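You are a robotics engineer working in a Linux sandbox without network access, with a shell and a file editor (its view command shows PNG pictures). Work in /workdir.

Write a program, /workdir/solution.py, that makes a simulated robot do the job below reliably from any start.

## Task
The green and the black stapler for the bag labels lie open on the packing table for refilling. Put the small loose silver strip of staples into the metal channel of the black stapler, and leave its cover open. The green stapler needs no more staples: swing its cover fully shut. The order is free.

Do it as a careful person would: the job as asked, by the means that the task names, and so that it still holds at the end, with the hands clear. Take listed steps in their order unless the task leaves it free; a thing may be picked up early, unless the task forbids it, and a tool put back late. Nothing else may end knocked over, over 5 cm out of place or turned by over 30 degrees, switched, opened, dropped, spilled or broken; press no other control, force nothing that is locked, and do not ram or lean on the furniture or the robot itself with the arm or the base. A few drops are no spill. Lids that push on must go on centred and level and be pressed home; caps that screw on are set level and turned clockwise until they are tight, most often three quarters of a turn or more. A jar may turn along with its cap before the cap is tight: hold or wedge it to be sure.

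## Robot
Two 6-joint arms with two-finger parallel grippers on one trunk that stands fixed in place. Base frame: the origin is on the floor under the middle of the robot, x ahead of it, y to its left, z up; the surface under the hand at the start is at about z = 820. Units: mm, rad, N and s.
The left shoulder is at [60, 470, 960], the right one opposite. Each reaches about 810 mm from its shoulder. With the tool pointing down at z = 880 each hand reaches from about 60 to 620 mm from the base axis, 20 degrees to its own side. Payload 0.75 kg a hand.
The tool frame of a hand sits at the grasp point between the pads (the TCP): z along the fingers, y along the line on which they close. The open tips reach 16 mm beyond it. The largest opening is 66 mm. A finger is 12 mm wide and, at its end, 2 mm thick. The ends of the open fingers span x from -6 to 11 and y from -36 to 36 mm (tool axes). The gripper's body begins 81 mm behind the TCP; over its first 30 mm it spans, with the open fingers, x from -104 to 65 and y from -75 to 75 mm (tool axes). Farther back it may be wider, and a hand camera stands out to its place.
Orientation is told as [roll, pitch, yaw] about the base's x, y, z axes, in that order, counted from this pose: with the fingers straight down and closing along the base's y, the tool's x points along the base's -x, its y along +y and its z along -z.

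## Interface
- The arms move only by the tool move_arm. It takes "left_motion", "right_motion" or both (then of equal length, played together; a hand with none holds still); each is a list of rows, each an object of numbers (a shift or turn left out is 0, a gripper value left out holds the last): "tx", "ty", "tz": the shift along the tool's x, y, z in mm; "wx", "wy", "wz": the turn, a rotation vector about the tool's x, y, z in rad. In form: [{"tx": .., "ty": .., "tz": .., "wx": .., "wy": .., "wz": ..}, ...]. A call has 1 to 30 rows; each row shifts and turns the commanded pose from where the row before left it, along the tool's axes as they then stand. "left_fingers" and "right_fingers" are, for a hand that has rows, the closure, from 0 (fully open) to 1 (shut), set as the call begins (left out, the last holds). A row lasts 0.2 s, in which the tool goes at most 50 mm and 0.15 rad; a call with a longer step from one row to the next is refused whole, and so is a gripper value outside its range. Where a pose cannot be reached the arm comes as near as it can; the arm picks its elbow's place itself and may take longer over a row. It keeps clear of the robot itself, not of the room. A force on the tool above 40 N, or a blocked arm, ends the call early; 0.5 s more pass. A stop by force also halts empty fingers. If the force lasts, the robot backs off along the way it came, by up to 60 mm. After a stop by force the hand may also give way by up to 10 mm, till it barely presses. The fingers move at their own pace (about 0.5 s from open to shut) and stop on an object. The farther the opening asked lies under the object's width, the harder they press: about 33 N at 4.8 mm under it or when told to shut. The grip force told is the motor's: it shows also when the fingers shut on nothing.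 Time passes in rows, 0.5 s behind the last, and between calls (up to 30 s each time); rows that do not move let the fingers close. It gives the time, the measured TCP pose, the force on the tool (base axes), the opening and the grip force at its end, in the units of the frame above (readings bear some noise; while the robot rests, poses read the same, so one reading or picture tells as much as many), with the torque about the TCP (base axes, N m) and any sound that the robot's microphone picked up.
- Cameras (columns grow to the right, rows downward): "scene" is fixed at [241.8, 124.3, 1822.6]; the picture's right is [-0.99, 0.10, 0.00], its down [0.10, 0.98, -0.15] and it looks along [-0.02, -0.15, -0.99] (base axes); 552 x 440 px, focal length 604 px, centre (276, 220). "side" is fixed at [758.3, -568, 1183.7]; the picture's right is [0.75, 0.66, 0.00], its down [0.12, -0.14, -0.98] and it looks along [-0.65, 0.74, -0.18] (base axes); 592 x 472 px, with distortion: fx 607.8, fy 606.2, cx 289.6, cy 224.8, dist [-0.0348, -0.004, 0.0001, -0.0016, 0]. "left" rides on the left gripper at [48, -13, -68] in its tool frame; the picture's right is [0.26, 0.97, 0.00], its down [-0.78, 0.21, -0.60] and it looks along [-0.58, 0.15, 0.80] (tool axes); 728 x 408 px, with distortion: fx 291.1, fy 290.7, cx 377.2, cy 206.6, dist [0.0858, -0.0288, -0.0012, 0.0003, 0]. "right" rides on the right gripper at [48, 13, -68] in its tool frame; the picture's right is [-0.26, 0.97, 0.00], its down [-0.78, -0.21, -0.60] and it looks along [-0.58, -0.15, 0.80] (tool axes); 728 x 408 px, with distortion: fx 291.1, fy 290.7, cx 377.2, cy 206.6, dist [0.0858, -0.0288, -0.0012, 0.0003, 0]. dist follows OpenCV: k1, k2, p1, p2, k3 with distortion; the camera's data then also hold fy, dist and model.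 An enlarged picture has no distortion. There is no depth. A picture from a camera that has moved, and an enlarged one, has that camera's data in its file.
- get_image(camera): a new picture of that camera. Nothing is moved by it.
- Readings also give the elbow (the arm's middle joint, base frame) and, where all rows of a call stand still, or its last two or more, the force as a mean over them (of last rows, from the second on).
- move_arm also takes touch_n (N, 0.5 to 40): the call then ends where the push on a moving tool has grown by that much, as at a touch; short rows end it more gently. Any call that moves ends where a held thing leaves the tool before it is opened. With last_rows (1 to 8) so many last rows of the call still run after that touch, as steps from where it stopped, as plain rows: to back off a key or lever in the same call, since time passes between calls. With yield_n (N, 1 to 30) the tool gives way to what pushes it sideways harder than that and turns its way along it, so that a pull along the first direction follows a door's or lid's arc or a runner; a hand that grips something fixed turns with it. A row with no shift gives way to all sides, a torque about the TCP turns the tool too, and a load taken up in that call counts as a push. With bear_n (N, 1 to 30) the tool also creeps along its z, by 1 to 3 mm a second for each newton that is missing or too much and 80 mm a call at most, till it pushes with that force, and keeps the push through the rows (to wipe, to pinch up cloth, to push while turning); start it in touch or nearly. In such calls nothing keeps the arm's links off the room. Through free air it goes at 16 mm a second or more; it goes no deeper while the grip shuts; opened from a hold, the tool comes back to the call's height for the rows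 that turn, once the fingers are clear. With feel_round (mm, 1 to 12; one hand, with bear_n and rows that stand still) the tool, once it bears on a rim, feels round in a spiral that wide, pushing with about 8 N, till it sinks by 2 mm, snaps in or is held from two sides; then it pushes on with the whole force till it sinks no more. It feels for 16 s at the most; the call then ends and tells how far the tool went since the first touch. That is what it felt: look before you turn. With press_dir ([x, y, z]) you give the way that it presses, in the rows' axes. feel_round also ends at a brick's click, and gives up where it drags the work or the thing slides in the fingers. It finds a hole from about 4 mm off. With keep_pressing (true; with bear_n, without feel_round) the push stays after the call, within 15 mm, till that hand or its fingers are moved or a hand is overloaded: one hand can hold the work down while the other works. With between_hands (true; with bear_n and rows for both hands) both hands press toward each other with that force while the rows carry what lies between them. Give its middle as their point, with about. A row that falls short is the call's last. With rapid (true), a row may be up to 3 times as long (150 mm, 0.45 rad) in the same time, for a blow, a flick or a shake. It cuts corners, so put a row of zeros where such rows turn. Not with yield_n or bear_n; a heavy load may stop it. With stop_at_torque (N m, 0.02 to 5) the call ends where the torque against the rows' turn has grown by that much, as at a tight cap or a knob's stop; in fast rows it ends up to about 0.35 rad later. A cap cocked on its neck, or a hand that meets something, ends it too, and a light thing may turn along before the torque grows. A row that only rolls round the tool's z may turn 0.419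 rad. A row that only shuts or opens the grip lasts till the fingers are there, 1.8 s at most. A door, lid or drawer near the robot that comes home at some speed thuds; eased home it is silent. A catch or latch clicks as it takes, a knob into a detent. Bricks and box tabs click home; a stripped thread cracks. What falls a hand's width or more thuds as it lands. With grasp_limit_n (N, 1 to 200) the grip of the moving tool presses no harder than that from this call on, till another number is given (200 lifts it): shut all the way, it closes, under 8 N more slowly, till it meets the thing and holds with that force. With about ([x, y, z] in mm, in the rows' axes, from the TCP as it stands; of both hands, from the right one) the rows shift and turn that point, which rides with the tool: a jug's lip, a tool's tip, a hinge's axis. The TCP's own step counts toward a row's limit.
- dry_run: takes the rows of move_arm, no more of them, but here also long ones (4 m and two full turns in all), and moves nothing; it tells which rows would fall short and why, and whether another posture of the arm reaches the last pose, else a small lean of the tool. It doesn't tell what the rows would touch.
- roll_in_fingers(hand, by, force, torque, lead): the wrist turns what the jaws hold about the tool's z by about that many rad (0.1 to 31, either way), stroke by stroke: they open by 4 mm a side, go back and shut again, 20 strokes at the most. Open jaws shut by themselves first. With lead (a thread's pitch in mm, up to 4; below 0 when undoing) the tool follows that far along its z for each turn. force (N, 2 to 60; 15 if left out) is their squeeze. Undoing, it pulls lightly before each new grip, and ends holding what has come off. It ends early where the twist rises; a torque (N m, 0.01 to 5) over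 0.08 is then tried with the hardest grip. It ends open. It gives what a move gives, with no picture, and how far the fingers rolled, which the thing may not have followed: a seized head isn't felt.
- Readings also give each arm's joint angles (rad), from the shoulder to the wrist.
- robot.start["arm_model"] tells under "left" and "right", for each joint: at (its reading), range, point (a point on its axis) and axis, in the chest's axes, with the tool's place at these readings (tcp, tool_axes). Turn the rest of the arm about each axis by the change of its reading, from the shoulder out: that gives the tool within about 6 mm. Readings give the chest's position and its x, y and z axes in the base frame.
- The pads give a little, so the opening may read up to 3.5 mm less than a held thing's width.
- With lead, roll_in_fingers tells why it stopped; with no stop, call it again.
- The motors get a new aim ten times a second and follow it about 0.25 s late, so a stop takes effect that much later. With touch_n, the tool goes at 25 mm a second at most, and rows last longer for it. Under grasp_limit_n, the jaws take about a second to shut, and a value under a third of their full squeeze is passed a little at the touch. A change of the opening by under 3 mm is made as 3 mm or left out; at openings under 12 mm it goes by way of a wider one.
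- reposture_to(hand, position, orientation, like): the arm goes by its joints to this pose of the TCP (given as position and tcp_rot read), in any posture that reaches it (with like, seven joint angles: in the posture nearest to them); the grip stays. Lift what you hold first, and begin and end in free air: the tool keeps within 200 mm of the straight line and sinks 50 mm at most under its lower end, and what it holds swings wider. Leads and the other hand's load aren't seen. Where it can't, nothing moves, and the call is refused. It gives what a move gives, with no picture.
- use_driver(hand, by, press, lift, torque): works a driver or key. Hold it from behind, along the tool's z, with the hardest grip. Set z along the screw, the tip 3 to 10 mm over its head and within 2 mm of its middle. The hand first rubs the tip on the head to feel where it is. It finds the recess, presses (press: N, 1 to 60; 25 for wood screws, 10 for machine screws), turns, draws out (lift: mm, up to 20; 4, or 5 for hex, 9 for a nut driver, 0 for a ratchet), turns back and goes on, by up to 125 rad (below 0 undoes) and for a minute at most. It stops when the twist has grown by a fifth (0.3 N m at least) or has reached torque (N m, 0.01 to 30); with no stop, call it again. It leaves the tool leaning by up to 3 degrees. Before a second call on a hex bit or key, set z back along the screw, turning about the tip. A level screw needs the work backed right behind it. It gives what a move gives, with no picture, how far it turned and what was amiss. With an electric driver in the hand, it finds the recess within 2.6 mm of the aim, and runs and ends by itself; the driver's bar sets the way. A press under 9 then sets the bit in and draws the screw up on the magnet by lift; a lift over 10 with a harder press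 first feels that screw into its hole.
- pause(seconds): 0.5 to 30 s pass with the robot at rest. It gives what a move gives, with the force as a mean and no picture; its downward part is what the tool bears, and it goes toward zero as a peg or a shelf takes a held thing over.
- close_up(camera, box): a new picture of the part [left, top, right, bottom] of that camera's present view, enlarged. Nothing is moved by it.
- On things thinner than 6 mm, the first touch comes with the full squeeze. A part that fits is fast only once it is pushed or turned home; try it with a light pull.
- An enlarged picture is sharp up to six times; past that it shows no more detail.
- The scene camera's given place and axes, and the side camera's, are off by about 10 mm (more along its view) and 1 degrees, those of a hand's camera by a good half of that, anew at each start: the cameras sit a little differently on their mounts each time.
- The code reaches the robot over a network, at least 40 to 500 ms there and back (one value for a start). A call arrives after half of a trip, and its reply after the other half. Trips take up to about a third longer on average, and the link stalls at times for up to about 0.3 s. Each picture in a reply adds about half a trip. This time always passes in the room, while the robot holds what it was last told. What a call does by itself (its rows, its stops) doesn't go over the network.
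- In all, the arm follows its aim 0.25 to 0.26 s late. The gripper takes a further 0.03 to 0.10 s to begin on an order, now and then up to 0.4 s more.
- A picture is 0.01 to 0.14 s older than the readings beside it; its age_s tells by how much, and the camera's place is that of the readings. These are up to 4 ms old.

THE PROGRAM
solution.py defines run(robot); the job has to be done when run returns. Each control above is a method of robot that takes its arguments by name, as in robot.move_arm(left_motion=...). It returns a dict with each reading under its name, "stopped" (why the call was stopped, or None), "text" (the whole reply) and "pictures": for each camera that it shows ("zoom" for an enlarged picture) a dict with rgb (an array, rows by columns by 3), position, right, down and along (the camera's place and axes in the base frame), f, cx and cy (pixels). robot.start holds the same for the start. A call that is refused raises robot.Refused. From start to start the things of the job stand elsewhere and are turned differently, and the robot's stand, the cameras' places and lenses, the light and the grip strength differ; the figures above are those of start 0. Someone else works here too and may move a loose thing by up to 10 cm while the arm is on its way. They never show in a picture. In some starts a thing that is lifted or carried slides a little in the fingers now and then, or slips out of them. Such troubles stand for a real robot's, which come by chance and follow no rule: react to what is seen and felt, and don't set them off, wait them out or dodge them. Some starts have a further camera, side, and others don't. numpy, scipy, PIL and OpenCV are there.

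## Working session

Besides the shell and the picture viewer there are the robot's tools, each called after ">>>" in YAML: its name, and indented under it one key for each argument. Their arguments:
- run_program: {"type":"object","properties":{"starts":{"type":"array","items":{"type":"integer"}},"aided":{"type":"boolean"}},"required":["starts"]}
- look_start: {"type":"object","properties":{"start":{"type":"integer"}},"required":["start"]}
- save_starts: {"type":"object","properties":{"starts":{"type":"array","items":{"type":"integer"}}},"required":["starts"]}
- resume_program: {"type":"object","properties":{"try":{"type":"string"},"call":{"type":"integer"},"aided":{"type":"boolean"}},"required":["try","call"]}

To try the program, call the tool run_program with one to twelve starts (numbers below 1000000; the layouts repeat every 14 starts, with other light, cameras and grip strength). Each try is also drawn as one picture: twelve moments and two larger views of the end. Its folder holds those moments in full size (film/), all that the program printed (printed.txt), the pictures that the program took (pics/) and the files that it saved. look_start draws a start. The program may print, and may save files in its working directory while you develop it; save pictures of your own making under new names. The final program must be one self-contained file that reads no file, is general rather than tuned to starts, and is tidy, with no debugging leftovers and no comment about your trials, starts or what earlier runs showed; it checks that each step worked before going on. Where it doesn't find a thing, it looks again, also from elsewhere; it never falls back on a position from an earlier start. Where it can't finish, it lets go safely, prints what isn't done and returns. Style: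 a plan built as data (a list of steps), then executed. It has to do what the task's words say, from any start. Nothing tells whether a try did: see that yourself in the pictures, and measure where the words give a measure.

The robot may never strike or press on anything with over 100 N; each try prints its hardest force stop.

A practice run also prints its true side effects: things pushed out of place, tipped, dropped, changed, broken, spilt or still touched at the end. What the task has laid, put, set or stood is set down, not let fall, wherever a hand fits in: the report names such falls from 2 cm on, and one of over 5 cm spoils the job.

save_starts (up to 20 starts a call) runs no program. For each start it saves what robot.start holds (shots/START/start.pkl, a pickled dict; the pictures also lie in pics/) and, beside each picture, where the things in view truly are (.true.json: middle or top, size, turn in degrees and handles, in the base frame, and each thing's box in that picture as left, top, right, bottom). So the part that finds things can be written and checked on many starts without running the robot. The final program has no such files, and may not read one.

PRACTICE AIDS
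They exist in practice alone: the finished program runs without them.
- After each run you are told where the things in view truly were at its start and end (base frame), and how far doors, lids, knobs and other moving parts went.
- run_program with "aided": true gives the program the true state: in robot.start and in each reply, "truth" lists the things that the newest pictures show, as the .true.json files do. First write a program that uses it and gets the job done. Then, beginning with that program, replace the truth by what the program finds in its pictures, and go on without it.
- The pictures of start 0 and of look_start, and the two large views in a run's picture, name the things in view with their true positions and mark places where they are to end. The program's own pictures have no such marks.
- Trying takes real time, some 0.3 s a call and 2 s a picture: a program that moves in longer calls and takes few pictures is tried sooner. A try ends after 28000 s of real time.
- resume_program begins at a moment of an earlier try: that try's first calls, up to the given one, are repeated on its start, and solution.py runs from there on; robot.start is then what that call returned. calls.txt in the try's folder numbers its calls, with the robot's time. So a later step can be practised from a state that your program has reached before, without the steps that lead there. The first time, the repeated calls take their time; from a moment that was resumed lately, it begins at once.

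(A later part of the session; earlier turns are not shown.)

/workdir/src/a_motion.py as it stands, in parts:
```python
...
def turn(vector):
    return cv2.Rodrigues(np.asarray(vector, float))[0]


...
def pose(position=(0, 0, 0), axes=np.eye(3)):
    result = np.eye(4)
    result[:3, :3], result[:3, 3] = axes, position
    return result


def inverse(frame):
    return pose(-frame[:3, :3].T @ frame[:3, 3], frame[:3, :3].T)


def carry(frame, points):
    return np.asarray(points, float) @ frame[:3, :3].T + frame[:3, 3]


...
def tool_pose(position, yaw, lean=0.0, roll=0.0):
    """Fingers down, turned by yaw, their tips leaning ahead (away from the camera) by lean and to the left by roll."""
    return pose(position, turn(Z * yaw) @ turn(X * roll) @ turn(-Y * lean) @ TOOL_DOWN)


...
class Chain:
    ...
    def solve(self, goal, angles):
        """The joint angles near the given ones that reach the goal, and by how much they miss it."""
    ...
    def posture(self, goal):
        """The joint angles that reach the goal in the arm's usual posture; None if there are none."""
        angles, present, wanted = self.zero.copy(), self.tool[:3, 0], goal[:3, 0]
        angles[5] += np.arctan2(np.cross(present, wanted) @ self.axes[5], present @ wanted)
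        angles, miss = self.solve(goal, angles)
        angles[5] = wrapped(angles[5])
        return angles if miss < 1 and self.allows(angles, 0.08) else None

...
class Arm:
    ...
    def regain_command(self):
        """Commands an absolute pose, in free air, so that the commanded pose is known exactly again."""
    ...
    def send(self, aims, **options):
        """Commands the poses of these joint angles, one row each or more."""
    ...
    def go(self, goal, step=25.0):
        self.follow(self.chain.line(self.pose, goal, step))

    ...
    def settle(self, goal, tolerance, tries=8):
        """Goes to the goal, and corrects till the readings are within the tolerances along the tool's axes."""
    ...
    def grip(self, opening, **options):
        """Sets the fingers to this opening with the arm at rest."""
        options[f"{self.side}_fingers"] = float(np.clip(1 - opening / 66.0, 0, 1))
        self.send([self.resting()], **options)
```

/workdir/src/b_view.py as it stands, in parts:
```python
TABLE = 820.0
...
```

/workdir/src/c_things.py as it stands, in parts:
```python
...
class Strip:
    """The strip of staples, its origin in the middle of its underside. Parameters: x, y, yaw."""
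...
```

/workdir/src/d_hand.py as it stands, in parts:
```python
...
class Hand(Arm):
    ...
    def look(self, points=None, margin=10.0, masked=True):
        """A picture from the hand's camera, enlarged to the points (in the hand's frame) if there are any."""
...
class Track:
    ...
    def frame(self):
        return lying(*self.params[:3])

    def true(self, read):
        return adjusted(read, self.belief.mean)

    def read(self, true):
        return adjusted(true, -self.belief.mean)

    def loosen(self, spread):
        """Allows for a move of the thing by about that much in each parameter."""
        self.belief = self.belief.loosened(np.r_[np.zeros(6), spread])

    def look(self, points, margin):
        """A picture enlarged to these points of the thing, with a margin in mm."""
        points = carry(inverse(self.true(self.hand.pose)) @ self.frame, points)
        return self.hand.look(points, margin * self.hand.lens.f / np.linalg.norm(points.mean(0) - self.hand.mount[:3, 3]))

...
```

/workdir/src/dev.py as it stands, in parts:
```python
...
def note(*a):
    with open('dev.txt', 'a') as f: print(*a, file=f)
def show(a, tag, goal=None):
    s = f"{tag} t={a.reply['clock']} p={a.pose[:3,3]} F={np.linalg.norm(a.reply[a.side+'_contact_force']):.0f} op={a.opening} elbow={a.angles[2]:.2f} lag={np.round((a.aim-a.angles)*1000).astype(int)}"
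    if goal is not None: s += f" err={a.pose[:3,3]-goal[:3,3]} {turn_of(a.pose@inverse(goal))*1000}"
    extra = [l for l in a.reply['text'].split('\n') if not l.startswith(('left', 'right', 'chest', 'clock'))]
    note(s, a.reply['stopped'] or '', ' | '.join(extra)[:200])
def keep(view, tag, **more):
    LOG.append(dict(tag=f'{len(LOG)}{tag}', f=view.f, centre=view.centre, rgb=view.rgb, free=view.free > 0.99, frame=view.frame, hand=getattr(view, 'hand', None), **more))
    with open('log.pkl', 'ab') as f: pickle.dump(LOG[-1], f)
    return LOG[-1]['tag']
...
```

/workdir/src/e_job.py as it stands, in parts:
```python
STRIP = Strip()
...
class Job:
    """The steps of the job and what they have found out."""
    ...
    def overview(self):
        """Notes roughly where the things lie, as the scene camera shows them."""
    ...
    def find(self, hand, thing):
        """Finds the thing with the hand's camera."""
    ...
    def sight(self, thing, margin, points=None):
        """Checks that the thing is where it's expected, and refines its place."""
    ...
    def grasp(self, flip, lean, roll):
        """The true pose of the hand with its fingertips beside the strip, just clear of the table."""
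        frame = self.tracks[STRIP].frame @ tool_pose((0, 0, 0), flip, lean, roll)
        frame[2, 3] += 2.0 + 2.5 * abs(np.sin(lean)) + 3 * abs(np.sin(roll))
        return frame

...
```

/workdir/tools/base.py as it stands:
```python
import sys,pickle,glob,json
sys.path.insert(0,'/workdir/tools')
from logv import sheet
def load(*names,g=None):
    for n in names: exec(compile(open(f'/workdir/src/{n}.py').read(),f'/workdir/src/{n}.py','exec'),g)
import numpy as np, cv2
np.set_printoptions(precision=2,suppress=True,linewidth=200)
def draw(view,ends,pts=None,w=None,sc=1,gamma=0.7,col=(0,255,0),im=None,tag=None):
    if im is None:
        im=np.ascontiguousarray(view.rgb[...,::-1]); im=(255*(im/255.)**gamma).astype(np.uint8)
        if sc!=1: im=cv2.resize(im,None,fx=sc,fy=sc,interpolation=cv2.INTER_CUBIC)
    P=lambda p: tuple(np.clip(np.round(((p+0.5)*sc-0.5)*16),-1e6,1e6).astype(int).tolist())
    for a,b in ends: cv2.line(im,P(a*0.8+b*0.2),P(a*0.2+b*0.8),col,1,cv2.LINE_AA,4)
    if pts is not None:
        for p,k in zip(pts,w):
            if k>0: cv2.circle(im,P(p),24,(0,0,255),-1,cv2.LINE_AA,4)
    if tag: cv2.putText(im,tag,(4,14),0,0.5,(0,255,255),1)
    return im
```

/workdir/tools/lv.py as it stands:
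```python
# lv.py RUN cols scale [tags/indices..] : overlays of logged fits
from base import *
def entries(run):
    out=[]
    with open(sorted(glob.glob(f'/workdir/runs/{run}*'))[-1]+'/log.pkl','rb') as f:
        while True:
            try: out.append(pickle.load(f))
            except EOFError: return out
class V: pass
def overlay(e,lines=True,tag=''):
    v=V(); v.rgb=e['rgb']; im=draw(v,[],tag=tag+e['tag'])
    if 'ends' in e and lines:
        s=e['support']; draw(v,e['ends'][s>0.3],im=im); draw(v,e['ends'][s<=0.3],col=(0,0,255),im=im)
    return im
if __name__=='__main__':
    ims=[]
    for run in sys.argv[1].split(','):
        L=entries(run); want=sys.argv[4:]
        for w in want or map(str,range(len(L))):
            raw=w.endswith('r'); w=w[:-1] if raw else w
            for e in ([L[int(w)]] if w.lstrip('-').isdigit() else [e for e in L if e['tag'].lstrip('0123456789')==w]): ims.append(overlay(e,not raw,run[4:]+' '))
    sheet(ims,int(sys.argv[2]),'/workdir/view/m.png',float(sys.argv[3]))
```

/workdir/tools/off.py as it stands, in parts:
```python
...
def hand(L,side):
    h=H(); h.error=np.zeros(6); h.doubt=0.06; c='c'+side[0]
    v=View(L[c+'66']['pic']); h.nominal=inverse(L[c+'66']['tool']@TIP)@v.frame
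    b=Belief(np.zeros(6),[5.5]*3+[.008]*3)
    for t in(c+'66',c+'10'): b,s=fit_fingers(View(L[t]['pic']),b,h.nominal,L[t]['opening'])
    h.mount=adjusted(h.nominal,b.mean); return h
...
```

```bash
cd /workdir && ls runs | tail -20; for r in 017_start5 017_start13 017_start3 017_start7; do echo == $r; cat runs/$r/dev.txt | cut -c1-230; done
```

```text
006_start2
007_start0
009_start1
009_start11
009_start3
009_start5
009_start8
009_start9
010_start0
011_start2
012_start2
013_start2
014_start7
014_start8
015_start2
016_start2
017_start13
017_start3
017_start5
017_start7
== 017_start5
  calibrate True [-4.1  5.4 -3.9]
  0b ok 0.66 z1.0 tip=[ 10.7  88.7 204.4] d=[30.1 23.8 11.3] e=11.3 [ 2.1  7.3 -0.7] p=[307.  57.] [-43.1 150.3  13.9]
  spot black stapler 0.80 
  1b ok 0.65 z2.1 tip=[ 46.7  23.1 206.2] d=[10.3 -2.6  4. ] e=9.6 [3.4 6.3 1. ] p=[315.  64.] [-43.7 150.6  14. ]
  2b ok 0.57 z2.3 tip=[-24.7  37.  198.3] d=[ 3.8 -0.2 -0.1] e=9.6 [4.1 6.2 0. ] p=[314.  66.] [-42.9 149.2  14. ]
  3b ok 0.91 z2.2 tip=[ 60.6 -13.4 109.2] d=[ 17.2 -11.4 -11.5] e=-1.9 [4.7 9.7 2.9] p=[314.  67.] [-42.8 148.9  14. ]
  4b ok 0.76 z1.9 tip=[52.4 -6.6 76.7] d=[-1.8 -5.   0.9] e=-1.0 [5.4 8.8 2.2] p=[313.  68.] [-43.6 149.   13.9]
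  5b ok 0.73 z1.7 tip=[58.2 -0.6 52. ] d=[-1.8 -1.6  0.3] e=-0.7 [5.5 8.1 1.9] p=[314.  68.] [-43.6 148.9  14.1]
  6s ok 1.00 z1.0 tip=[ 25.3  14.  174. ] d=[-2.1 -5.9 -5. ] e=-5.0 [ 0.4  1.6 -0. ] p=[360. 212.] [90.2]
  spot strip of staples 1.00 
  grasp [180.   0.   0.]
  7s ok 1.00 z4.0 tip=[ 11.6  -3.1 135.5] d=[12.4 -1.8 -6. ] e=-8.5 [-5.   0.9  0. ] p=[363. 198.] [90.5]
  grasp [180.   0.   0.]
  8s ok 1.00 z3.1 tip=[-7.  -0.3 60.6] d=[-8.8  1.5  5.7] e=-2.8 [-4.5  0.9 -0.3] p=[363. 201.] [90.5]
  9s ok 1.00 z3.4 tip=[-5.9  0.8 24.8] d=[-5.   1.4  0.4] e=-2.4 [-3.2  0.5 -1.5] p=[364. 203.] [89.5]
  10s ok 1.00 z3.6 tip=[-1.9 -0.6  8.8] d=[-1.7  0.4 -0.5] e=-2.9 [-2.5  0.5 -1.4] p=[364. 204.] [89.6]
  11s ok 1.00 z3.7 tip=[-1.9 -0.   1.7] d=[-0.4 -0.   0.1] e=-2.8 [-2.2  0.6 -1.6] p=[364. 204.] [89.5]
    STOP t=60.3 p=[364.  211.4 827.7] F=2 op=0.0 elbow=1.84 lag=[0 0 0 0 0 0] stopped in row 3 (left hand): the force on the tool passed its limit at 40 N (the readings are from after the stop); the commanded pose is now the measu
SETBACK the left arm was stopped in row 3 (left hand): the force on the tool passed its limit at 40 N (the readings are from after the stop)
  12s ok 1.00 z1.0 tip=[  1.3  25.7 171.8] d=[ 0.1 -7.4 -4.4] e=-4.4 [-0.2  2.1 -0.1] p=[358. 209.] [91.]
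  spot strip of staples 1.00 
  grasp [180.   0.   0.]
  13s ok 1.00 z4.0 tip=[ 12.   -0.3 136.7] d=[11.4 -2.  -6. ] e=-8.2 [-5.1  1.2  0.1] p=[361. 197.] [91.4]
  grasp [180.   0.   0.]
  14s ok 1.00 z3.1 tip=[-11.4   2.9  64.1] d=[-9.3  2.7  6.2] e=-2.0 [-4.2  1.1  0.4] p=[362. 201.] [92.]
  15s ok 1.00 z3.3 tip=[-6.4  2.  22.1] d=[-5.   1.4  0.1] e=-1.9 [-2.8  0.8 -0.2] p=[363. 203.] [91.5]
  16s ok 1.00 z3.6 tip=[-2.3  1.1  7.6] d=[-1.4  0.6 -0.7] e=-2.6 [-2.2  0.7 -0.6] p=[363. 204.] [91.2]
  17s ok 1.00 z3.8 tip=[0.1 0.2 2.5] d=[-0.4  0.  -0.1] e=-2.7 [-2.   0.7 -0.5] p=[363. 204.] [91.3]
SETBACK the fingers didn't close on the strip
  18s ok 1.00 z1.0 tip=[ -1.2 -24.7 173.1] d=[ 0.5  7.3 -4.1] e=-4.1 [-0.2  2.1 -0. ] p=[360. 209.] [-88.6]
  spot strip of staples 1.00 
  grasp [0. 0. 0.]
  19s ok 1.00 z4.0 tip=[-11.4   2.9 134.4] d=[-10.8   1.2  -6.2] e=-8.3 [-5.   1.1  0.2] p=[363. 197.] [-88.3]
  grasp [0. 0. 0.]
  20s ok 1.00 z3.2 tip=[ 8.7 -2.5 63.7] d=[ 8.7 -1.5  5.9] e=-2.4 [-4.3  1.1 -0.5] p=[363. 200.] [-88.6]
  21s ok 1.00 z3.4 tip=[ 4.8 -1.6 24.8] d=[ 4.7 -1.7  0. ] e=-2.4 [-3.   0.6 -1. ] p=[364. 203.] [-89.]
  22s ok 1.00 z3.6 tip=[ 2.4 -0.2  9.8] d=[ 1.5 -0.5 -0.5] e=-2.9 [-2.4  0.6 -0.9] p=[364. 203.] [-88.8]
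  23s ok 1.00 z3.7 tip=[ 2.5 -0.1  2.2] d=[ 0.7 -0.1  0.2] e=-2.7 [-2.1  0.6 -0.9] p=[364. 204.] [-88.8]
    STOP t=113.8 p=[365.6 211.  836.6] F=1 op=0.0 elbow=1.82 lag=[0 0 0 0 0 0] stopped in row 3 (left hand): the held thing left the tool; the commanded pose is now the measured one stops so far: 1, the hardest at 40 N | stopped i
SETBACK the left arm was stopped in row 3 (left hand): the held thing left the tool
== 017_start13
  calibrate True [-4.8  6.3  7.3]
  0b ok 0.99 z1.0 tip=[  7.7  26.4 184.2] d=[ 2.9  2.3 -2.1] e=-2.1 [ 0.5  1.8 -0.1] p=[326.  77.] [-47.3 137.6  14.2]
  spot black stapler 0.87 
  1b ok 0.97 z2.0 tip=[ 38.9  34.4 204.1] d=[-3.2  0.4  0.2] e=-0.8 [-0.4  1.   0.6] p=[330.  74.] [-46.9 138.2  14.2]
  2b ok 1.00 z2.4 tip=[-36.3  44.8 196.3] d=[ 4.5  0.8 -2. ] e=-2.8 [0.2 1.5 0.9] p=[328.  75.] [-46.5 138.   13.8]
  3b ok 0.98 z2.1 tip=[ 35.2  -1.8 122.4] d=[-7.6 -1.3  2.6] e=-0.2 [0.3 1.6 1.1] p=[328.  75.] [-46.4 137.9  13.9]
  4b ok 0.75 z1.8 tip=[55.1  1.8 76.2] d=[ 2.3 -0.2 -0.1] e=-0.3 [0.6 2.1 1.4] p=[328.  76.] [-46.2 137.6  14.1]
  5b ok 0.80 z1.5 tip=[58.7  0.2 45. ] d=[-0.3  0.5 -0.2] e=-0.5 [0.5 2.  1.3] p=[328.  76.] [-46.2 137.7  14.1]
  6s ok 1.00 z1.0 tip=[  9.9 -42.9 184.3] d=[ 0.2  4.9 -5.1] e=-5.6 [0.7 2.9 1.3] p=[261. 253.] [-110.1]
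  spot strip of staples 1.00 
  grasp [180.   0.   0.]
  7s ok 1.00 z3.8 tip=[ 17.5  -1.5 136.9] d=[17.8 -2.1 -5.5] e=-8.5 [5.4 0.1 1.4] p=[266. 257.] [-110.2]
  grasp [180.   0.   0.]
  8s ok 1.00 z2.9 tip=[-5.2  2.  64.5] d=[-4.8 -0.1  5.5] e=-3.1 [ 5.4 -0.3  1.3] p=[266. 257.] [-110.2]
  9s ok 1.00 z3.1 tip=[-5.   0.5 25.7] d=[-4.6  0.4  1.1] e=-2.0 [ 4.4 -0.1  1.9] p=[266. 256.] [-109.6]
  10s ok 1.00 z3.3 tip=[-1.7  0.3  9. ] d=[-1.8 -0.1 -0.1] e=-2.1 [ 3.8 -0.2  2.1] p=[266. 256.] [-109.4]
  11s ok 1.00 z3.4 tip=[-0.3  1.5  2.1] d=[-0.8  0.1  0.2] e=-2.0 [3.3 0.  1.7] p=[266. 256.] [-109.9]
SETBACK the fingers didn't close on the strip
  12s ok 1.00 z1.0 tip=[  3.4  36.1 184.3] d=[-0.2 -4.1 -4.7] e=-5.2 [0.8 2.8 1.3] p=[265. 253.] [69.]
  spot strip of staples 1.00 
  grasp [0. 0. 0.]
  13s ok 1.00 z3.7 tip=[-15.3   1.6 133.9] d=[-16.1   2.3  -5.2] e=-8.1 [ 5.2 -0.2  1.4] p=[270. 257.] [68.8]
  grasp [0. 0. 0.]
  14s ok 1.00 z2.9 tip=[ 4.4 -1.7 61.7] d=[ 4.8 -0.3  4.9] e=-3.2 [ 5.2 -0.4  1.3] p=[270. 257.] [68.8]
  15s ok 1.00 z3.2 tip=[ 3.  -2.1 26.1] d=[ 4.1 -0.3  1. ] e=-2.2 [ 4.1 -0.2  1.2] p=[270. 256.] [68.7]
  16s ok 1.00 z3.3 tip=[ 2.  -0.5  8.3] d=[ 1.9 -0.3  0.3] e=-1.9 [ 3.3 -0.   1.7] p=[270. 256.] [69.2]
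  17s ok 1.00 z3.4 tip=[ 0.8 -0.8  1.7] d=[0.3 0.  0.3] e=-1.6 [3.  0.1 1.7] p=[269. 256.] [69.2]
    STOP t=92.5 p=[271.6 257.2 837.6] F=1 op=0.0 elbow=2.27 lag=[0 0 0 0 0 0] stopped in row 4 (left hand): the held thing left the tool; the commanded pose is now the measured one stopped in row 4 (left hand): the held thing left
SETBACK the left arm was stopped in row 4 (left hand): the held thing left the tool
  18s ok 1.00 z1.0 tip=[ -6.  -35.6 180.9] d=[-0.4  3.8 -3.8] e=-4.4 [0.7 2.8 1.3] p=[266. 253.] [-110.8]
  spot strip of staples 1.00 
  grasp [180.   0.   0.]
  19s ok 1.00 z3.7 tip=[ 14.1  -3.  134.9] d=[16.  -1.4 -5.4] e=-7.9 [5.3 0.2 1.2] p=[270. 258.] [-110.8]
  grasp [180.   0.   0.]
  20s ok 1.00 z2.9 tip=[-5.3 -0.7 61. ] d=[-5.   0.1  4.8] e=-3.0 [ 5.3 -0.1  1.1] p=[270. 257.] [-110.9]
  21s FAIL 0.00 z3.1 tip=[ 0.5  0.4 23.6] d=[0. 0. 0.] e=-3.0 [ 5.3 -0.1  1.1] p=[270. 257.] [-110.9]
SETBACK the strip of staples isn't where it was
== 017_start3
  calibrate True [  5.7  -3.5 -10.7]
  0b FAIL 0.49 z1.0 tip=[-58.3  55.7 177.4] d=[0. 0. 0.] e=-0.0 [ 0.  0. -0.] p=[412.   3.] [-55.7 134.8  14. ]
  spot black stapler 0.65 
  1b FAIL 0.47 z1.0 tip=[-57.8  53.5 167.5] d=[0. 0. 0.] e=-0.0 [ 0.  0. -0.] p=[412.   2.] [-58.4 133.3  14. ]
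  spot black stapler 0.63 
  2b ok 0.97 z1.0 tip=[-30.2 -55.1 175.7] d=[ 3.4 -0.1 -3. ] e=-3.0 [-0.1 -0.1  0.1] p=[381.  37.] [-43.  138.3  13.9]
  spot black stapler 0.87 
  3b ok 0.99 z2.2 tip=[ 11.5  43.8 174. ] d=[-2.2  5.4 -3. ] e=-4.4 [ 0.9 -1.4  0.4] p=[383.  36.] [-43.  137.9  13.8]
  4b ok 0.97 z2.6 tip=[-63.4  48.8 157.6] d=[-0.5 -3.7  0.2] e=-4.3 [ 0.7 -1.7 -2.4] p=[383.  35.] [-45.8 138.5  13.6]
  5b ok 0.97 z2.1 tip=[ 32.   -0.2 120. ] d=[-8.9 -1.5  2. ] e=-2.3 [ 0.1 -1.  -2.9] p=[383.  35.] [-45.6 138.4  13.7]
  6b ok 0.97 z1.9 tip=[55.2 -1.6 76.7] d=[ 1.6 -0.8 -0.9] e=-3.2 [ 0.4 -0.9 -2.4] p=[383.  36.] [-45.2 138.3  13.7]
  7b ok 0.76 z1.7 tip=[61.5 -0.8 51.7] d=[ 1.   0.5 -0.3] e=-3.5 [ 0.6 -0.7 -2.4] p=[383.  36.] [-45.3 138.2  13.8]
  8s ok 1.00 z1.0 tip=[ 31.4  -9.1 143.3] d=[-6.6 -3.6 -6.9] e=-6.9 [ 0.1  1.1 -0.7] p=[444.  45.] [143.4]
  spot strip of staples 1.00 
  grasp [180.   4.   0.]
  9s ok 1.00 z4.2 tip=[ 32.5  -5.  129.8] d=[ 5.5 -1.2 -9.5] e=-13.0 [-2.3 -3.  -0.9] p=[452.  40.] [144.]
  grasp [180.  12.   0.]
  10s ok 1.00 z3.5 tip=[ 6.6  0.7 62.9] d=[-2.3  0.1  4.5] e=-8.5 [-2.2 -3.  -1.3] p=[452.  41.] [143.9]
  11s ok 1.00 z3.9 tip=[ 0.6  0.4 27.1] d=[-1.9  0.2  2.1] e=-6.4 [-1.9 -2.4 -1.1] p=[452.  41.] [144.2]
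  12s ok 1.00 z4.3 tip=[ 0.3  0.2 11. ] d=[-0.8  0.4  0.8] e=-5.6 [-1.5 -2.1 -1.1] p=[452.  41.] [144.2]
  13s ok 1.00 z4.6 tip=[-0.2 -0.6  3.1] d=[-0.4 -0.1  0.4] e=-5.1 [-1.3 -1.9 -0.9] p=[451.  41.] [144.4]
picked t=80.8 p=[444.7  47.1 835. ] F=15 op=8.2 elbow=1.09 lag=[  3 -55   3  -1  -6   3]  
hold [-0.8 -0.1 11.7]
  15b ok 0.89 z1.6 tip=[60.4  0.6 43.3] d=[ 0.5 -0.5  0.4] e=-3.1 [ 0.8 -0.8 -2.4] p=[383.  36.] [-45.3 138.2  13.8]
  16b ok 0.92 z2.8 tip=[59.9  0.8 43. ] d=[-0.4  0.  -0.3] e=-3.4 [ 0.7 -0.8 -2.5] p=[383.  36.] [-45.3 138.2  13.8]
  18b ok 0.91 z2.8 tip=[59.9  0.2 37.2] d=[-0.2  0.2 -0.1] e=-3.4 [ 0.7 -0.9 -2.5] p=[383.  36.] [-45.3 138.2  13.8]
  20b ok 0.75 z2.7 tip=[61.5 -0.  32.5] d=[-0.1 -0.   0. ] e=-3.4 [ 0.7 -0.9 -2.6] p=[383.  36.] [-45.3 138.2  13.8]
  23b ok 0.75 z1.6 tip=[51.  -0.1 46.4] d=[-0.3  0.2  0.1] e=-3.3 [ 0.7 -0.6 -2.1] p=[383.  36.] [-45.2 138.2  13.8]
== 017_start7
  calibrate True [-3.7 -0.2  0.8]
  0b ok 1.00 z1.0 tip=[-37.1  46.4 169.1] d=[17.   8.2 -4.8] e=-4.8 [-0.7  1.7 -0.5] p=[377. -24.] [-46.9 139.1  13.6]
  spot black stapler 0.91 
  1b ok 1.00 z2.2 tip=[ -1.7  40.1 186.5] d=[ 8.6  3.8 -0.8] e=-3.2 [-0.5  2.  -0.9] p=[377. -25.] [-47.  138.7  13.5]
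  2b ok 0.95 z2.6 tip=[-76.7  52.  158. ] d=[1.3 0.5 0.1] e=-3.1 [-0.2  1.7 -0.2] p=[377. -26.] [-46.8 139.   13.5]
  3b ok 0.81 z2.6 tip=[ 34.5   0.8 118.8] d=[-7.1  0.9 -0.6] e=-3.6 [-0.2  2.5 -0.4] p=[377. -25.] [-46.7 138.9  13.6]
  4b ok 0.77 z2.1 tip=[54.5 -0.6 76.9] d=[ 1.7 -0.1  0.2] e=-3.4 [-0.1  2.8 -0.3] p=[377. -25.] [-46.6 138.8  13.7]
  5b ok 0.75 z1.8 tip=[58.9 -1.1 50.1] d=[-0.   0.3  0.4] e=-3.0 [-0.   3.1 -0.3] p=[377. -25.] [-46.7 138.7  13.7]
  6s ok 1.00 z1.0 tip=[ 35.2 -58.8 164.5] d=[ 0.4  4.5 -1.9] e=-4.9 [ 0.9  3.4 -0.2] p=[432.  23.] [209.9]
  spot strip of staples 1.00 
  grasp [ 0. 12.  9.]
  7s ok 1.00 z4.1 tip=[-18.1 -20.1 140.3] d=[-5.   8.6  1.1] e=-2.9 [-0.1  5.9 -0.2] p=[430.  22.] [210.7]
  grasp [ 0. 12.  3.]
  8s ok 1.00 z3.2 tip=[-8.7 -8.9 57.7] d=[ 4.4 -5.   1.2] e=-1.7 [-0.4  5.5  0.7] p=[431.  22.] [211.4]
  9s FAIL 0.00 z3.5 tip=[-5.4 -2.2 24.2] d=[0. 0. 0.] e=-1.7 [-0.4  5.5  0.7] p=[431.  22.] [211.4]
SETBACK the strip of staples isn't where it was
  10s FAIL 0.62 z1.0 tip=[125.5 112.8 167.7] d=[0. 0. 0.] e=-3.0 [-0.   3.1 -0.3] p=[534. 100.] [-206.6]
  spot strip of staples 0.75 
  11s ok 1.00 z1.0 tip=[ 28.9 -26.6 172.6] d=[ 0.5  1.6 -1.4] e=-4.4 [ 0.5  3.1 -0.3] p=[362.  77.] [-152.6]
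  spot strip of staples 1.00 
  grasp [ 0. 16.  0.]
  12s ok 1.00 z4.2 tip=[-26.    0.5 136.5] d=[-5.6  6.2 -2.4] e=-6.1 [-1.5  6.  -0.2] p=[359.  75.] [-152.3]
  grasp [ 0. 16.  0.]
  13s ok 1.00 z3.2 tip=[-10.5  -2.2  58.6] d=[ 5.2 -2.1  3.3] e=-2.8 [-1.4  5.3  0.2] p=[360.  75.] [-152.2]
  14s ok 1.00 z3.5 tip=[-4.  -2.  24.3] d=[ 1.9 -0.4  1.8] e=-1.0 [-1.1  4.7  0.6] p=[360.  75.] [-152.]
  15s ok 1.00 z3.8 tip=[-1.9 -0.3  9.5] d=[0.4 0.1 0.9] e=-0.1 [-0.9  4.3  0.9] p=[360.  75.] [-151.8]
  16s ok 1.00 z4.0 tip=[-0.4 -0.8  2.8] d=[ 0.2 -0.   0.4] e=0.3 [-0.9  4.1  0.8] p=[360.  75.] [-151.9]
    STOP t=87.0 p=[365.   83.3 836.5] F=14 op=0.0 elbow=1.35 lag=[0 0 0 0 0 0] stopped in row 3 (left hand): the held thing left the tool; the commanded pose is now the measured one stopped in row 3 (left hand): the held thing lef
SETBACK the left arm was stopped in row 3 (left hand): the held thing left the tool
  17s ok 1.00 z1.0 tip=[ 33.2 -23.3 172. ] d=[ 0.2  2.  -2. ] e=-5.0 [ 0.5  3.2 -0.3] p=[360.  78.] [-152.2]
  spot strip of staples 1.00 
  grasp [ 0. 16.  0.]
  18s ok 1.00 z4.2 tip=[-25.2  -0.4 137.5] d=[-5.6  6.4 -1.8] e=-5.8 [-1.5  6.  -0.2] p=[357.  76.] [-151.8]
  grasp [ 0. 16.  0.]
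  19s ok 1.00 z3.2 tip=[-10.3  -3.6  56.9] d=[ 5.5 -2.   3.2] e=-2.6 [-1.4  5.2  0.1] p=[358.  76.] [-151.8]
  20s ok 1.00 z3.5 tip=[-4.8 -2.6 24.2] d=[ 1.7 -0.2  1.9] e=-0.8 [-1.1  4.6  0.6] p=[359.  77.] [-151.5]
  21s ok 1.00 z3.8 tip=[-1.2 -1.7  9.2] d=[ 0.7 -0.   0.8] e=0.0 [-0.9  4.3  0.8] p=[359.  77.] [-151.4]
  22s ok 1.00 z4.1 tip=[-0.7 -1.   2.4] d=[ 0.1 -0.3  0.2] e=0.2 [-0.9  4.   0.9] p=[359.  77.] [-151.3]
picked t=123.3 p=[364.3  84.1 833.5] F=10 op=8.0 elbow=1.35 lag=[ -2 -43 -14   3   3   4]  
hold [-0.6  2.3 15.9]
  24b ok 0.94 z1.7 tip=[58.9 -0.7 44.9] d=[-0.1 -0.3 -0. ] e=-3.0 [-0.   3.1 -0.4] p=[377. -25.] [-46.7 138.7  13.7]
  25b ok 0.96 z2.4 tip=[58.1  0.1 39.6] d=[-0.2  0.1 -0.1] e=-3.1 [-0.1  3.  -0.4] p=[377. -25.] [-46.7 138.7  13.7]
  27b ok 0.97 z2.2 tip=[63.3 -0.6 38.4] d=[ 0.1 -0.1  0. ] e=-3.1 [-0.1  3.  -0.3] p=[377. -25.] [-46.6 138.7  13.7]
  29b ok 0.87 z2.2 tip=[62.2 -0.4 33.9] d=[-0.1  0.   0.1] e=-3.0 [-0.1  3.  -0.3] p=[377. -25.] [-46.6 138.7  13.7]
  32b ok 0.70 z1.6 tip=[48.9 -0.1 41.7] d=[-0.3  0.5  0.3] e=-2.7 [-0.   3.3  0.1] p=[377. -25.] [-46.3 138.6  13.8]
```

```bash
cd /workdir/tools && python3 lv.py 017_start5 3 0.9 6 7 8 9 10 11 && cp ../view/m.png ../view/m1.png && python3 lv.py 017_start3,017_start7 3 0.9 held rel end; cat ../runs/017_start5/calls.txt | sed -n 40,75p | cut -c1-200
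```

```text
40 57.7 s close_up
41 59.2 s move_arm
42 60.3 s move_arm
43 61.6 s move_arm
44 64.2 s move_arm
45 65.1 s reposture_to
46 68.4 s move_arm
47 69.2 s move_arm
48 69.3 s get_image
49 72.5 s move_arm
50 75.7 s move_arm
51 75.8 s close_up
52 77.8 s move_arm
53 77.9 s close_up
54 79.5 s move_arm
55 79.6 s close_up
56 80.9 s move_arm
57 81.1 s close_up
58 82.6 s move_arm
59 84.0 s move_arm
60 85.5 s move_arm
61 85.6 s close_up
62 86.7 s move_arm
63 88.5 s move_arm
64 91.2 s move_arm
65 94.4 s move_arm
66 95.7 s move_arm
67 95.8 s get_image
68 99.8 s move_arm
69 103.1 s move_arm
70 103.2 s close_up
71 105.2 s move_arm
72 105.3 s close_up
73 106.8 s move_arm
74 107.0 s close_up
75 108.3 s move_arm
```

View /workdir/view/m1.png

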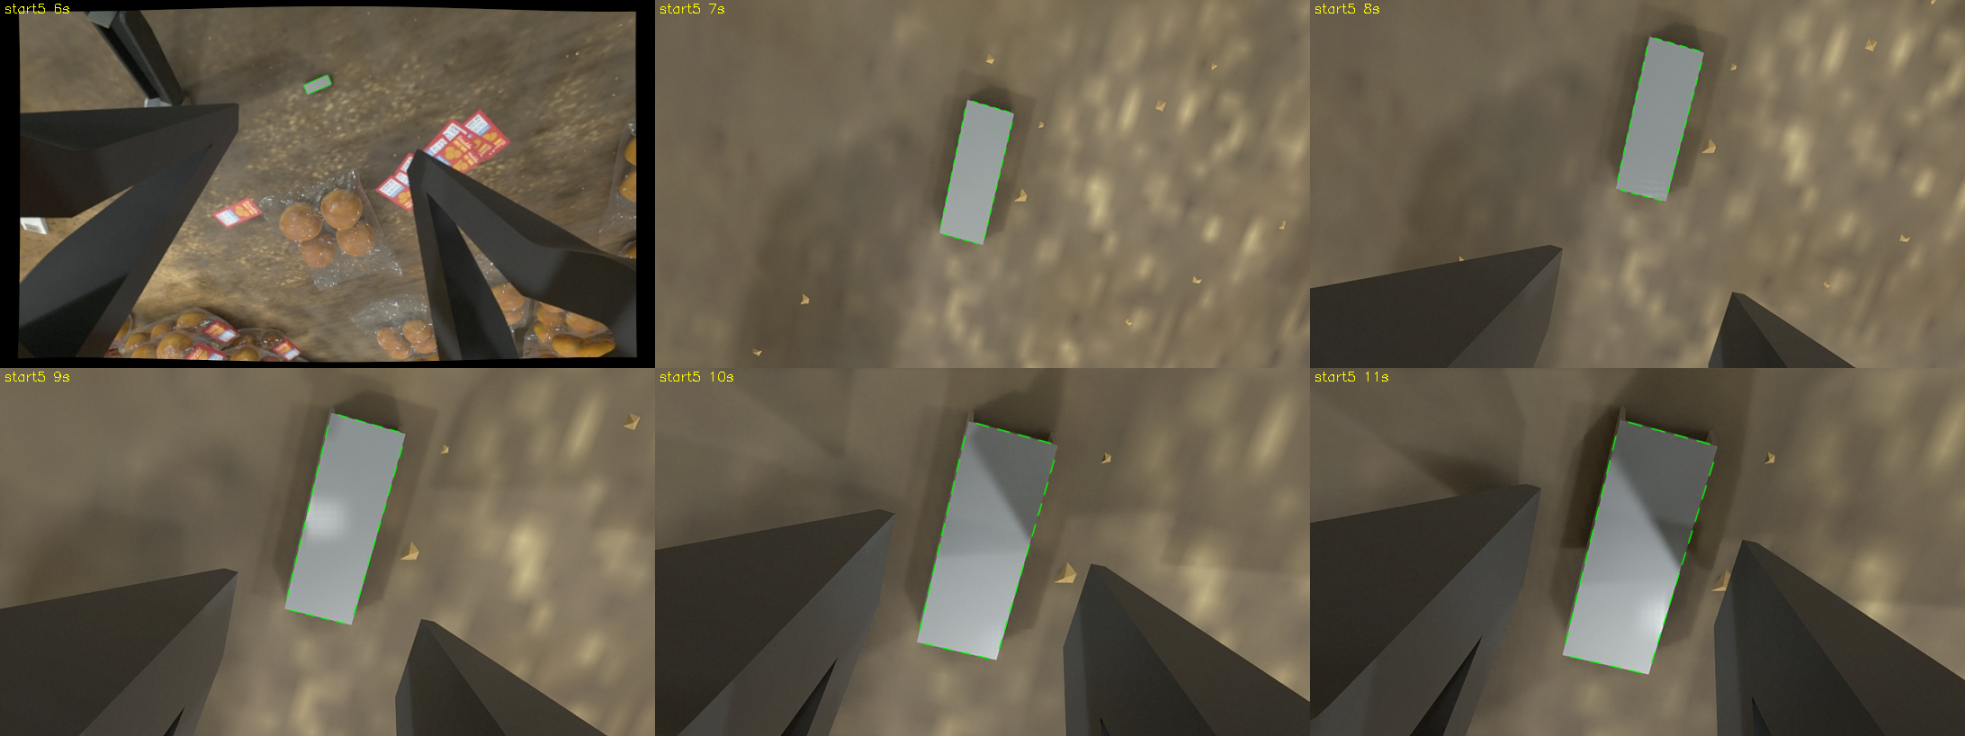

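View /workdir/view/m.png

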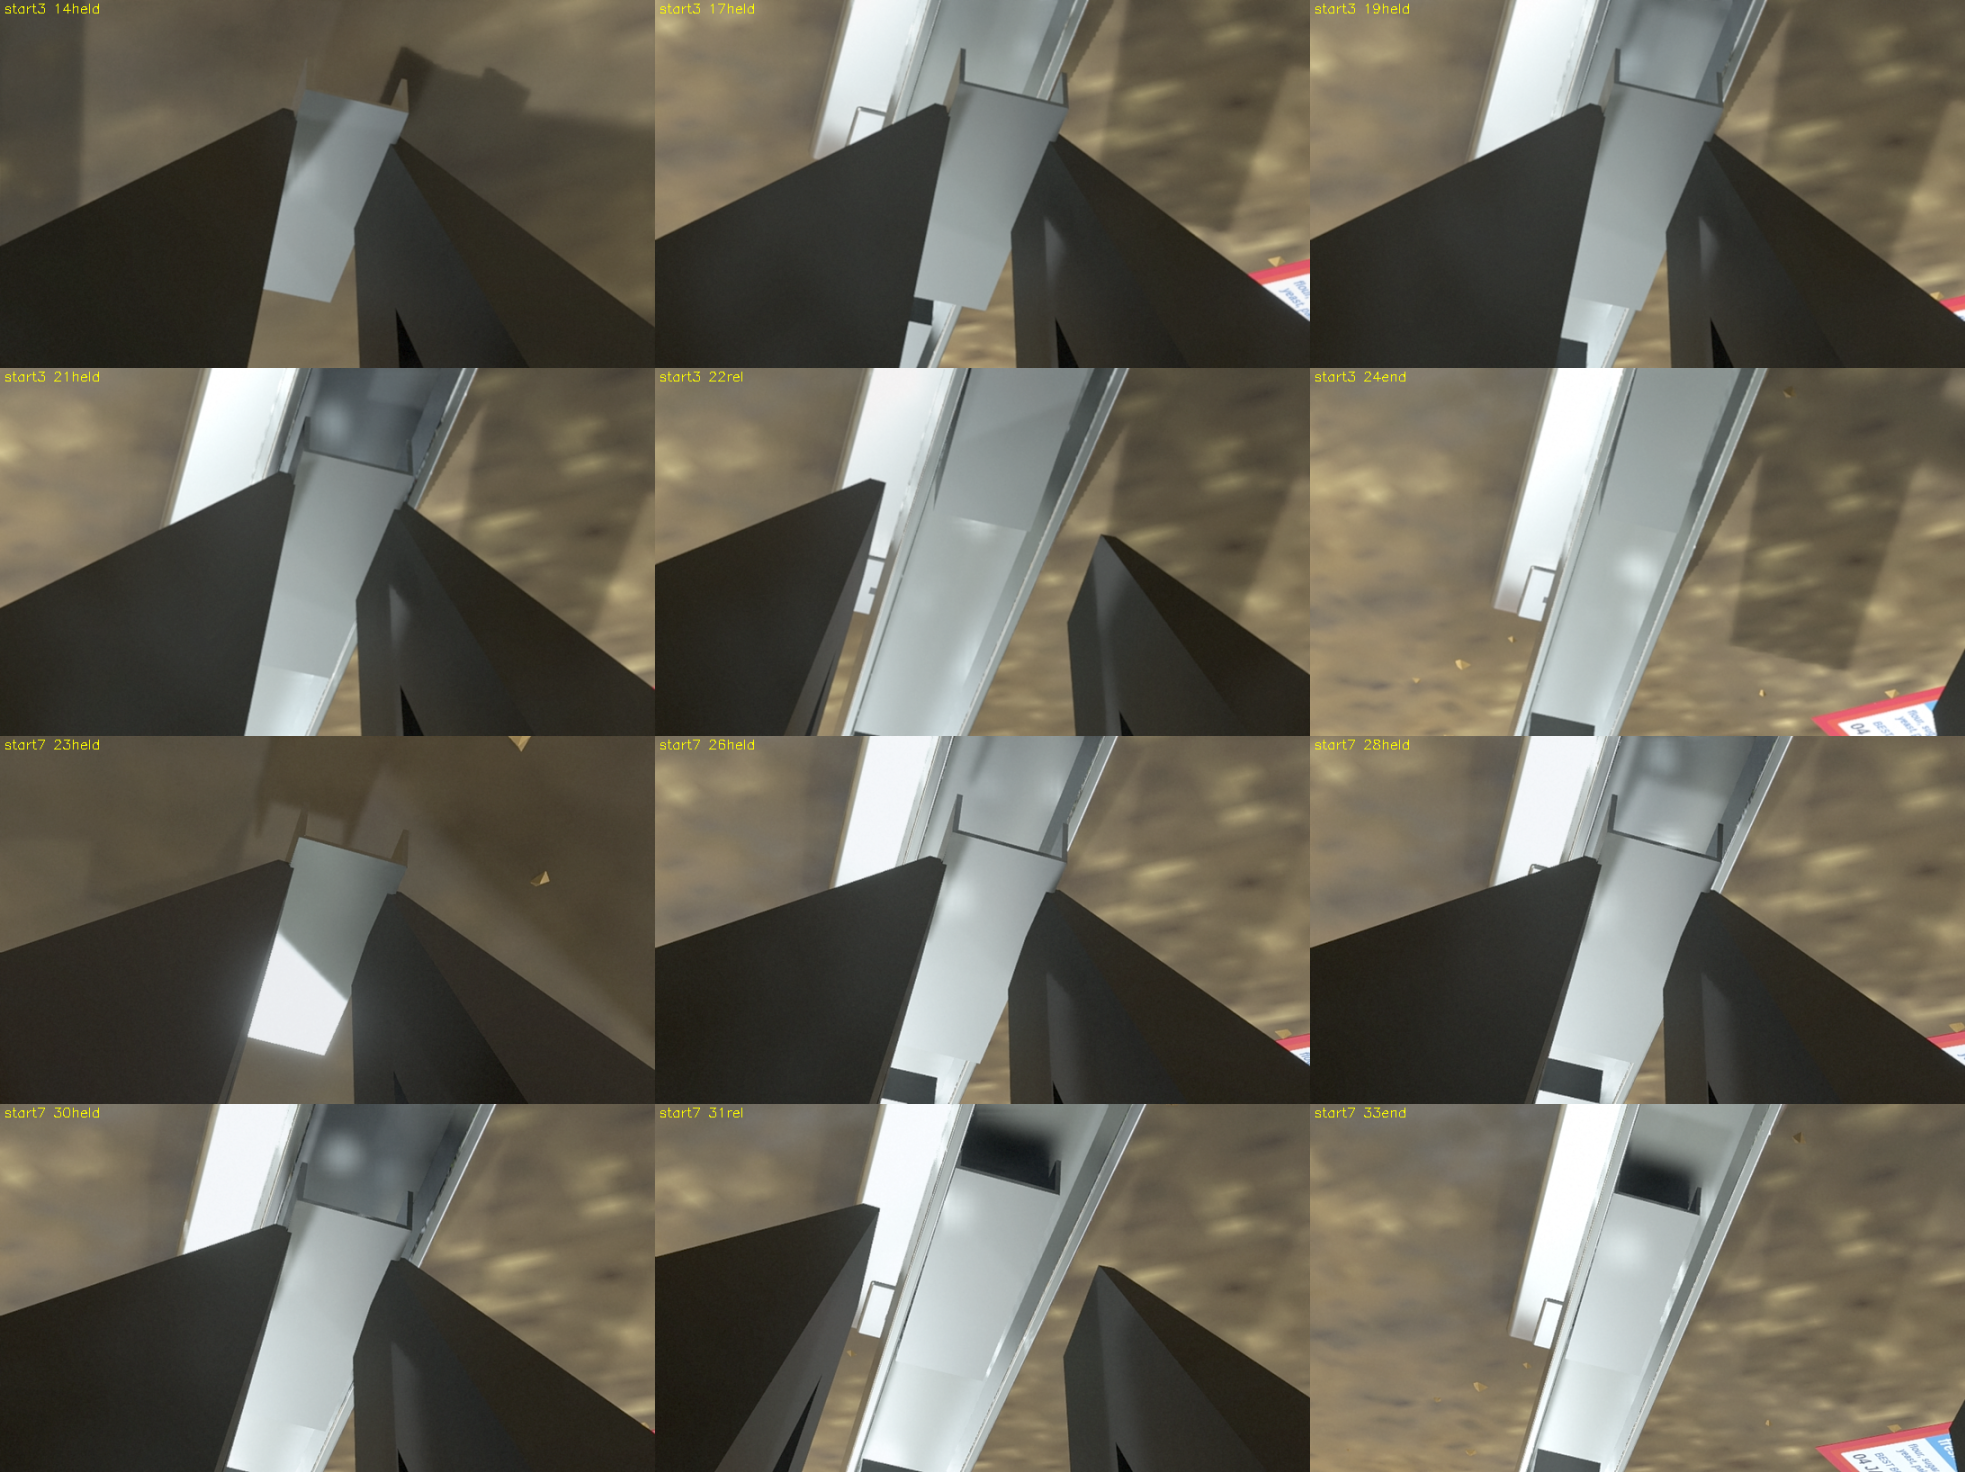

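```bash
cd /workdir && cat > src/t_pick.py <<'EOF'
def run(robot):
    J=Job(robot); J.overview(); hand=J.left
    def approach(h):
        track=J.tracks[STRIP]
        flip=min((0.0,np.pi),key=lambda f:abs((hand.chain.posture(track.read(J.grasp(f,0,0))) if hand.chain.posture(track.read(J.grasp(f,0,0))) is not None else np.full(6,9.))[5]))
        g=lambda back: track.read(track.frame@tool_pose((0,0,h+back),flip))
        hand.grip(20)
        for back,tol in ((55,[4,4,4]),(22,[3,3,2]),(7,[2,1,1.5]),(0,[1.5,.8,.6])):
            if back>30 and hand.pose[2,3]<TABLE+60: continue
            hand.settle(g(back),tol); J.sight(STRIP,5+back/4)
        return track,flip,g
    for k in range(3):
      try:
        J.find(hand,STRIP); track,flip,g=approach(4); break
      except Setback as e: note('SETBACK',e)
    note('TOUCH')
    base=hand.command.copy()
    for k in range(1,13):
        aim=hand.chain.solve(pose(-Z*1.0*k)@base,hand.aim)[0]
        hand.send([aim]*4); show(hand,f'down {k}'); note('    ',hand.reply['left_contact_force']); J.sight(STRIP,5)
    hand.go(pose(Z*15)@hand.pose)
    for h,force in ((0.5,12),(1.5,12),(2.5,12),(1.5,30),(2.5,30),(2.5,6)):
      try:
        note('GRIP',h,force)
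        track,flip,g=approach(h)
        hand.grip(0,grasp_limit_n=force); show(hand,'gripped'); note('   ff',hand.reply['left_finger_force'])
        hold=inverse(track.frame@pose(axes=turn(Z*flip)))@track.true(hand.pose); note('   hold',hold[:3,3])
        keep(hand.look(carry(inverse(hold),Strip.corners),12),'grip',mount=hand.mount,hold=hold,opening=hand.opening)
        low=hand.pose.copy()
        hand.go(pose(Z*12)@low); show(hand,'lifted')
        keep(hand.look(carry(inverse(hold),Strip.corners),12),'held',mount=hand.mount,hold=hold,opening=hand.opening)
        hand.settle(low,[2,2,1]); hand.grip(20)
      except Setback as e:
        note('SETBACK',e); hand.grip(20)
      hand.go(pose(Z*25)@hand.pose); hand.regain_command(); track.loosen([2,2,.1])
EOF
tools/build.sh src/a_motion.py src/b_view.py src/c_things.py src/d_hand.py src/e_job.py src/dev.py src/t_pick.py
```

```text
(no output)
```

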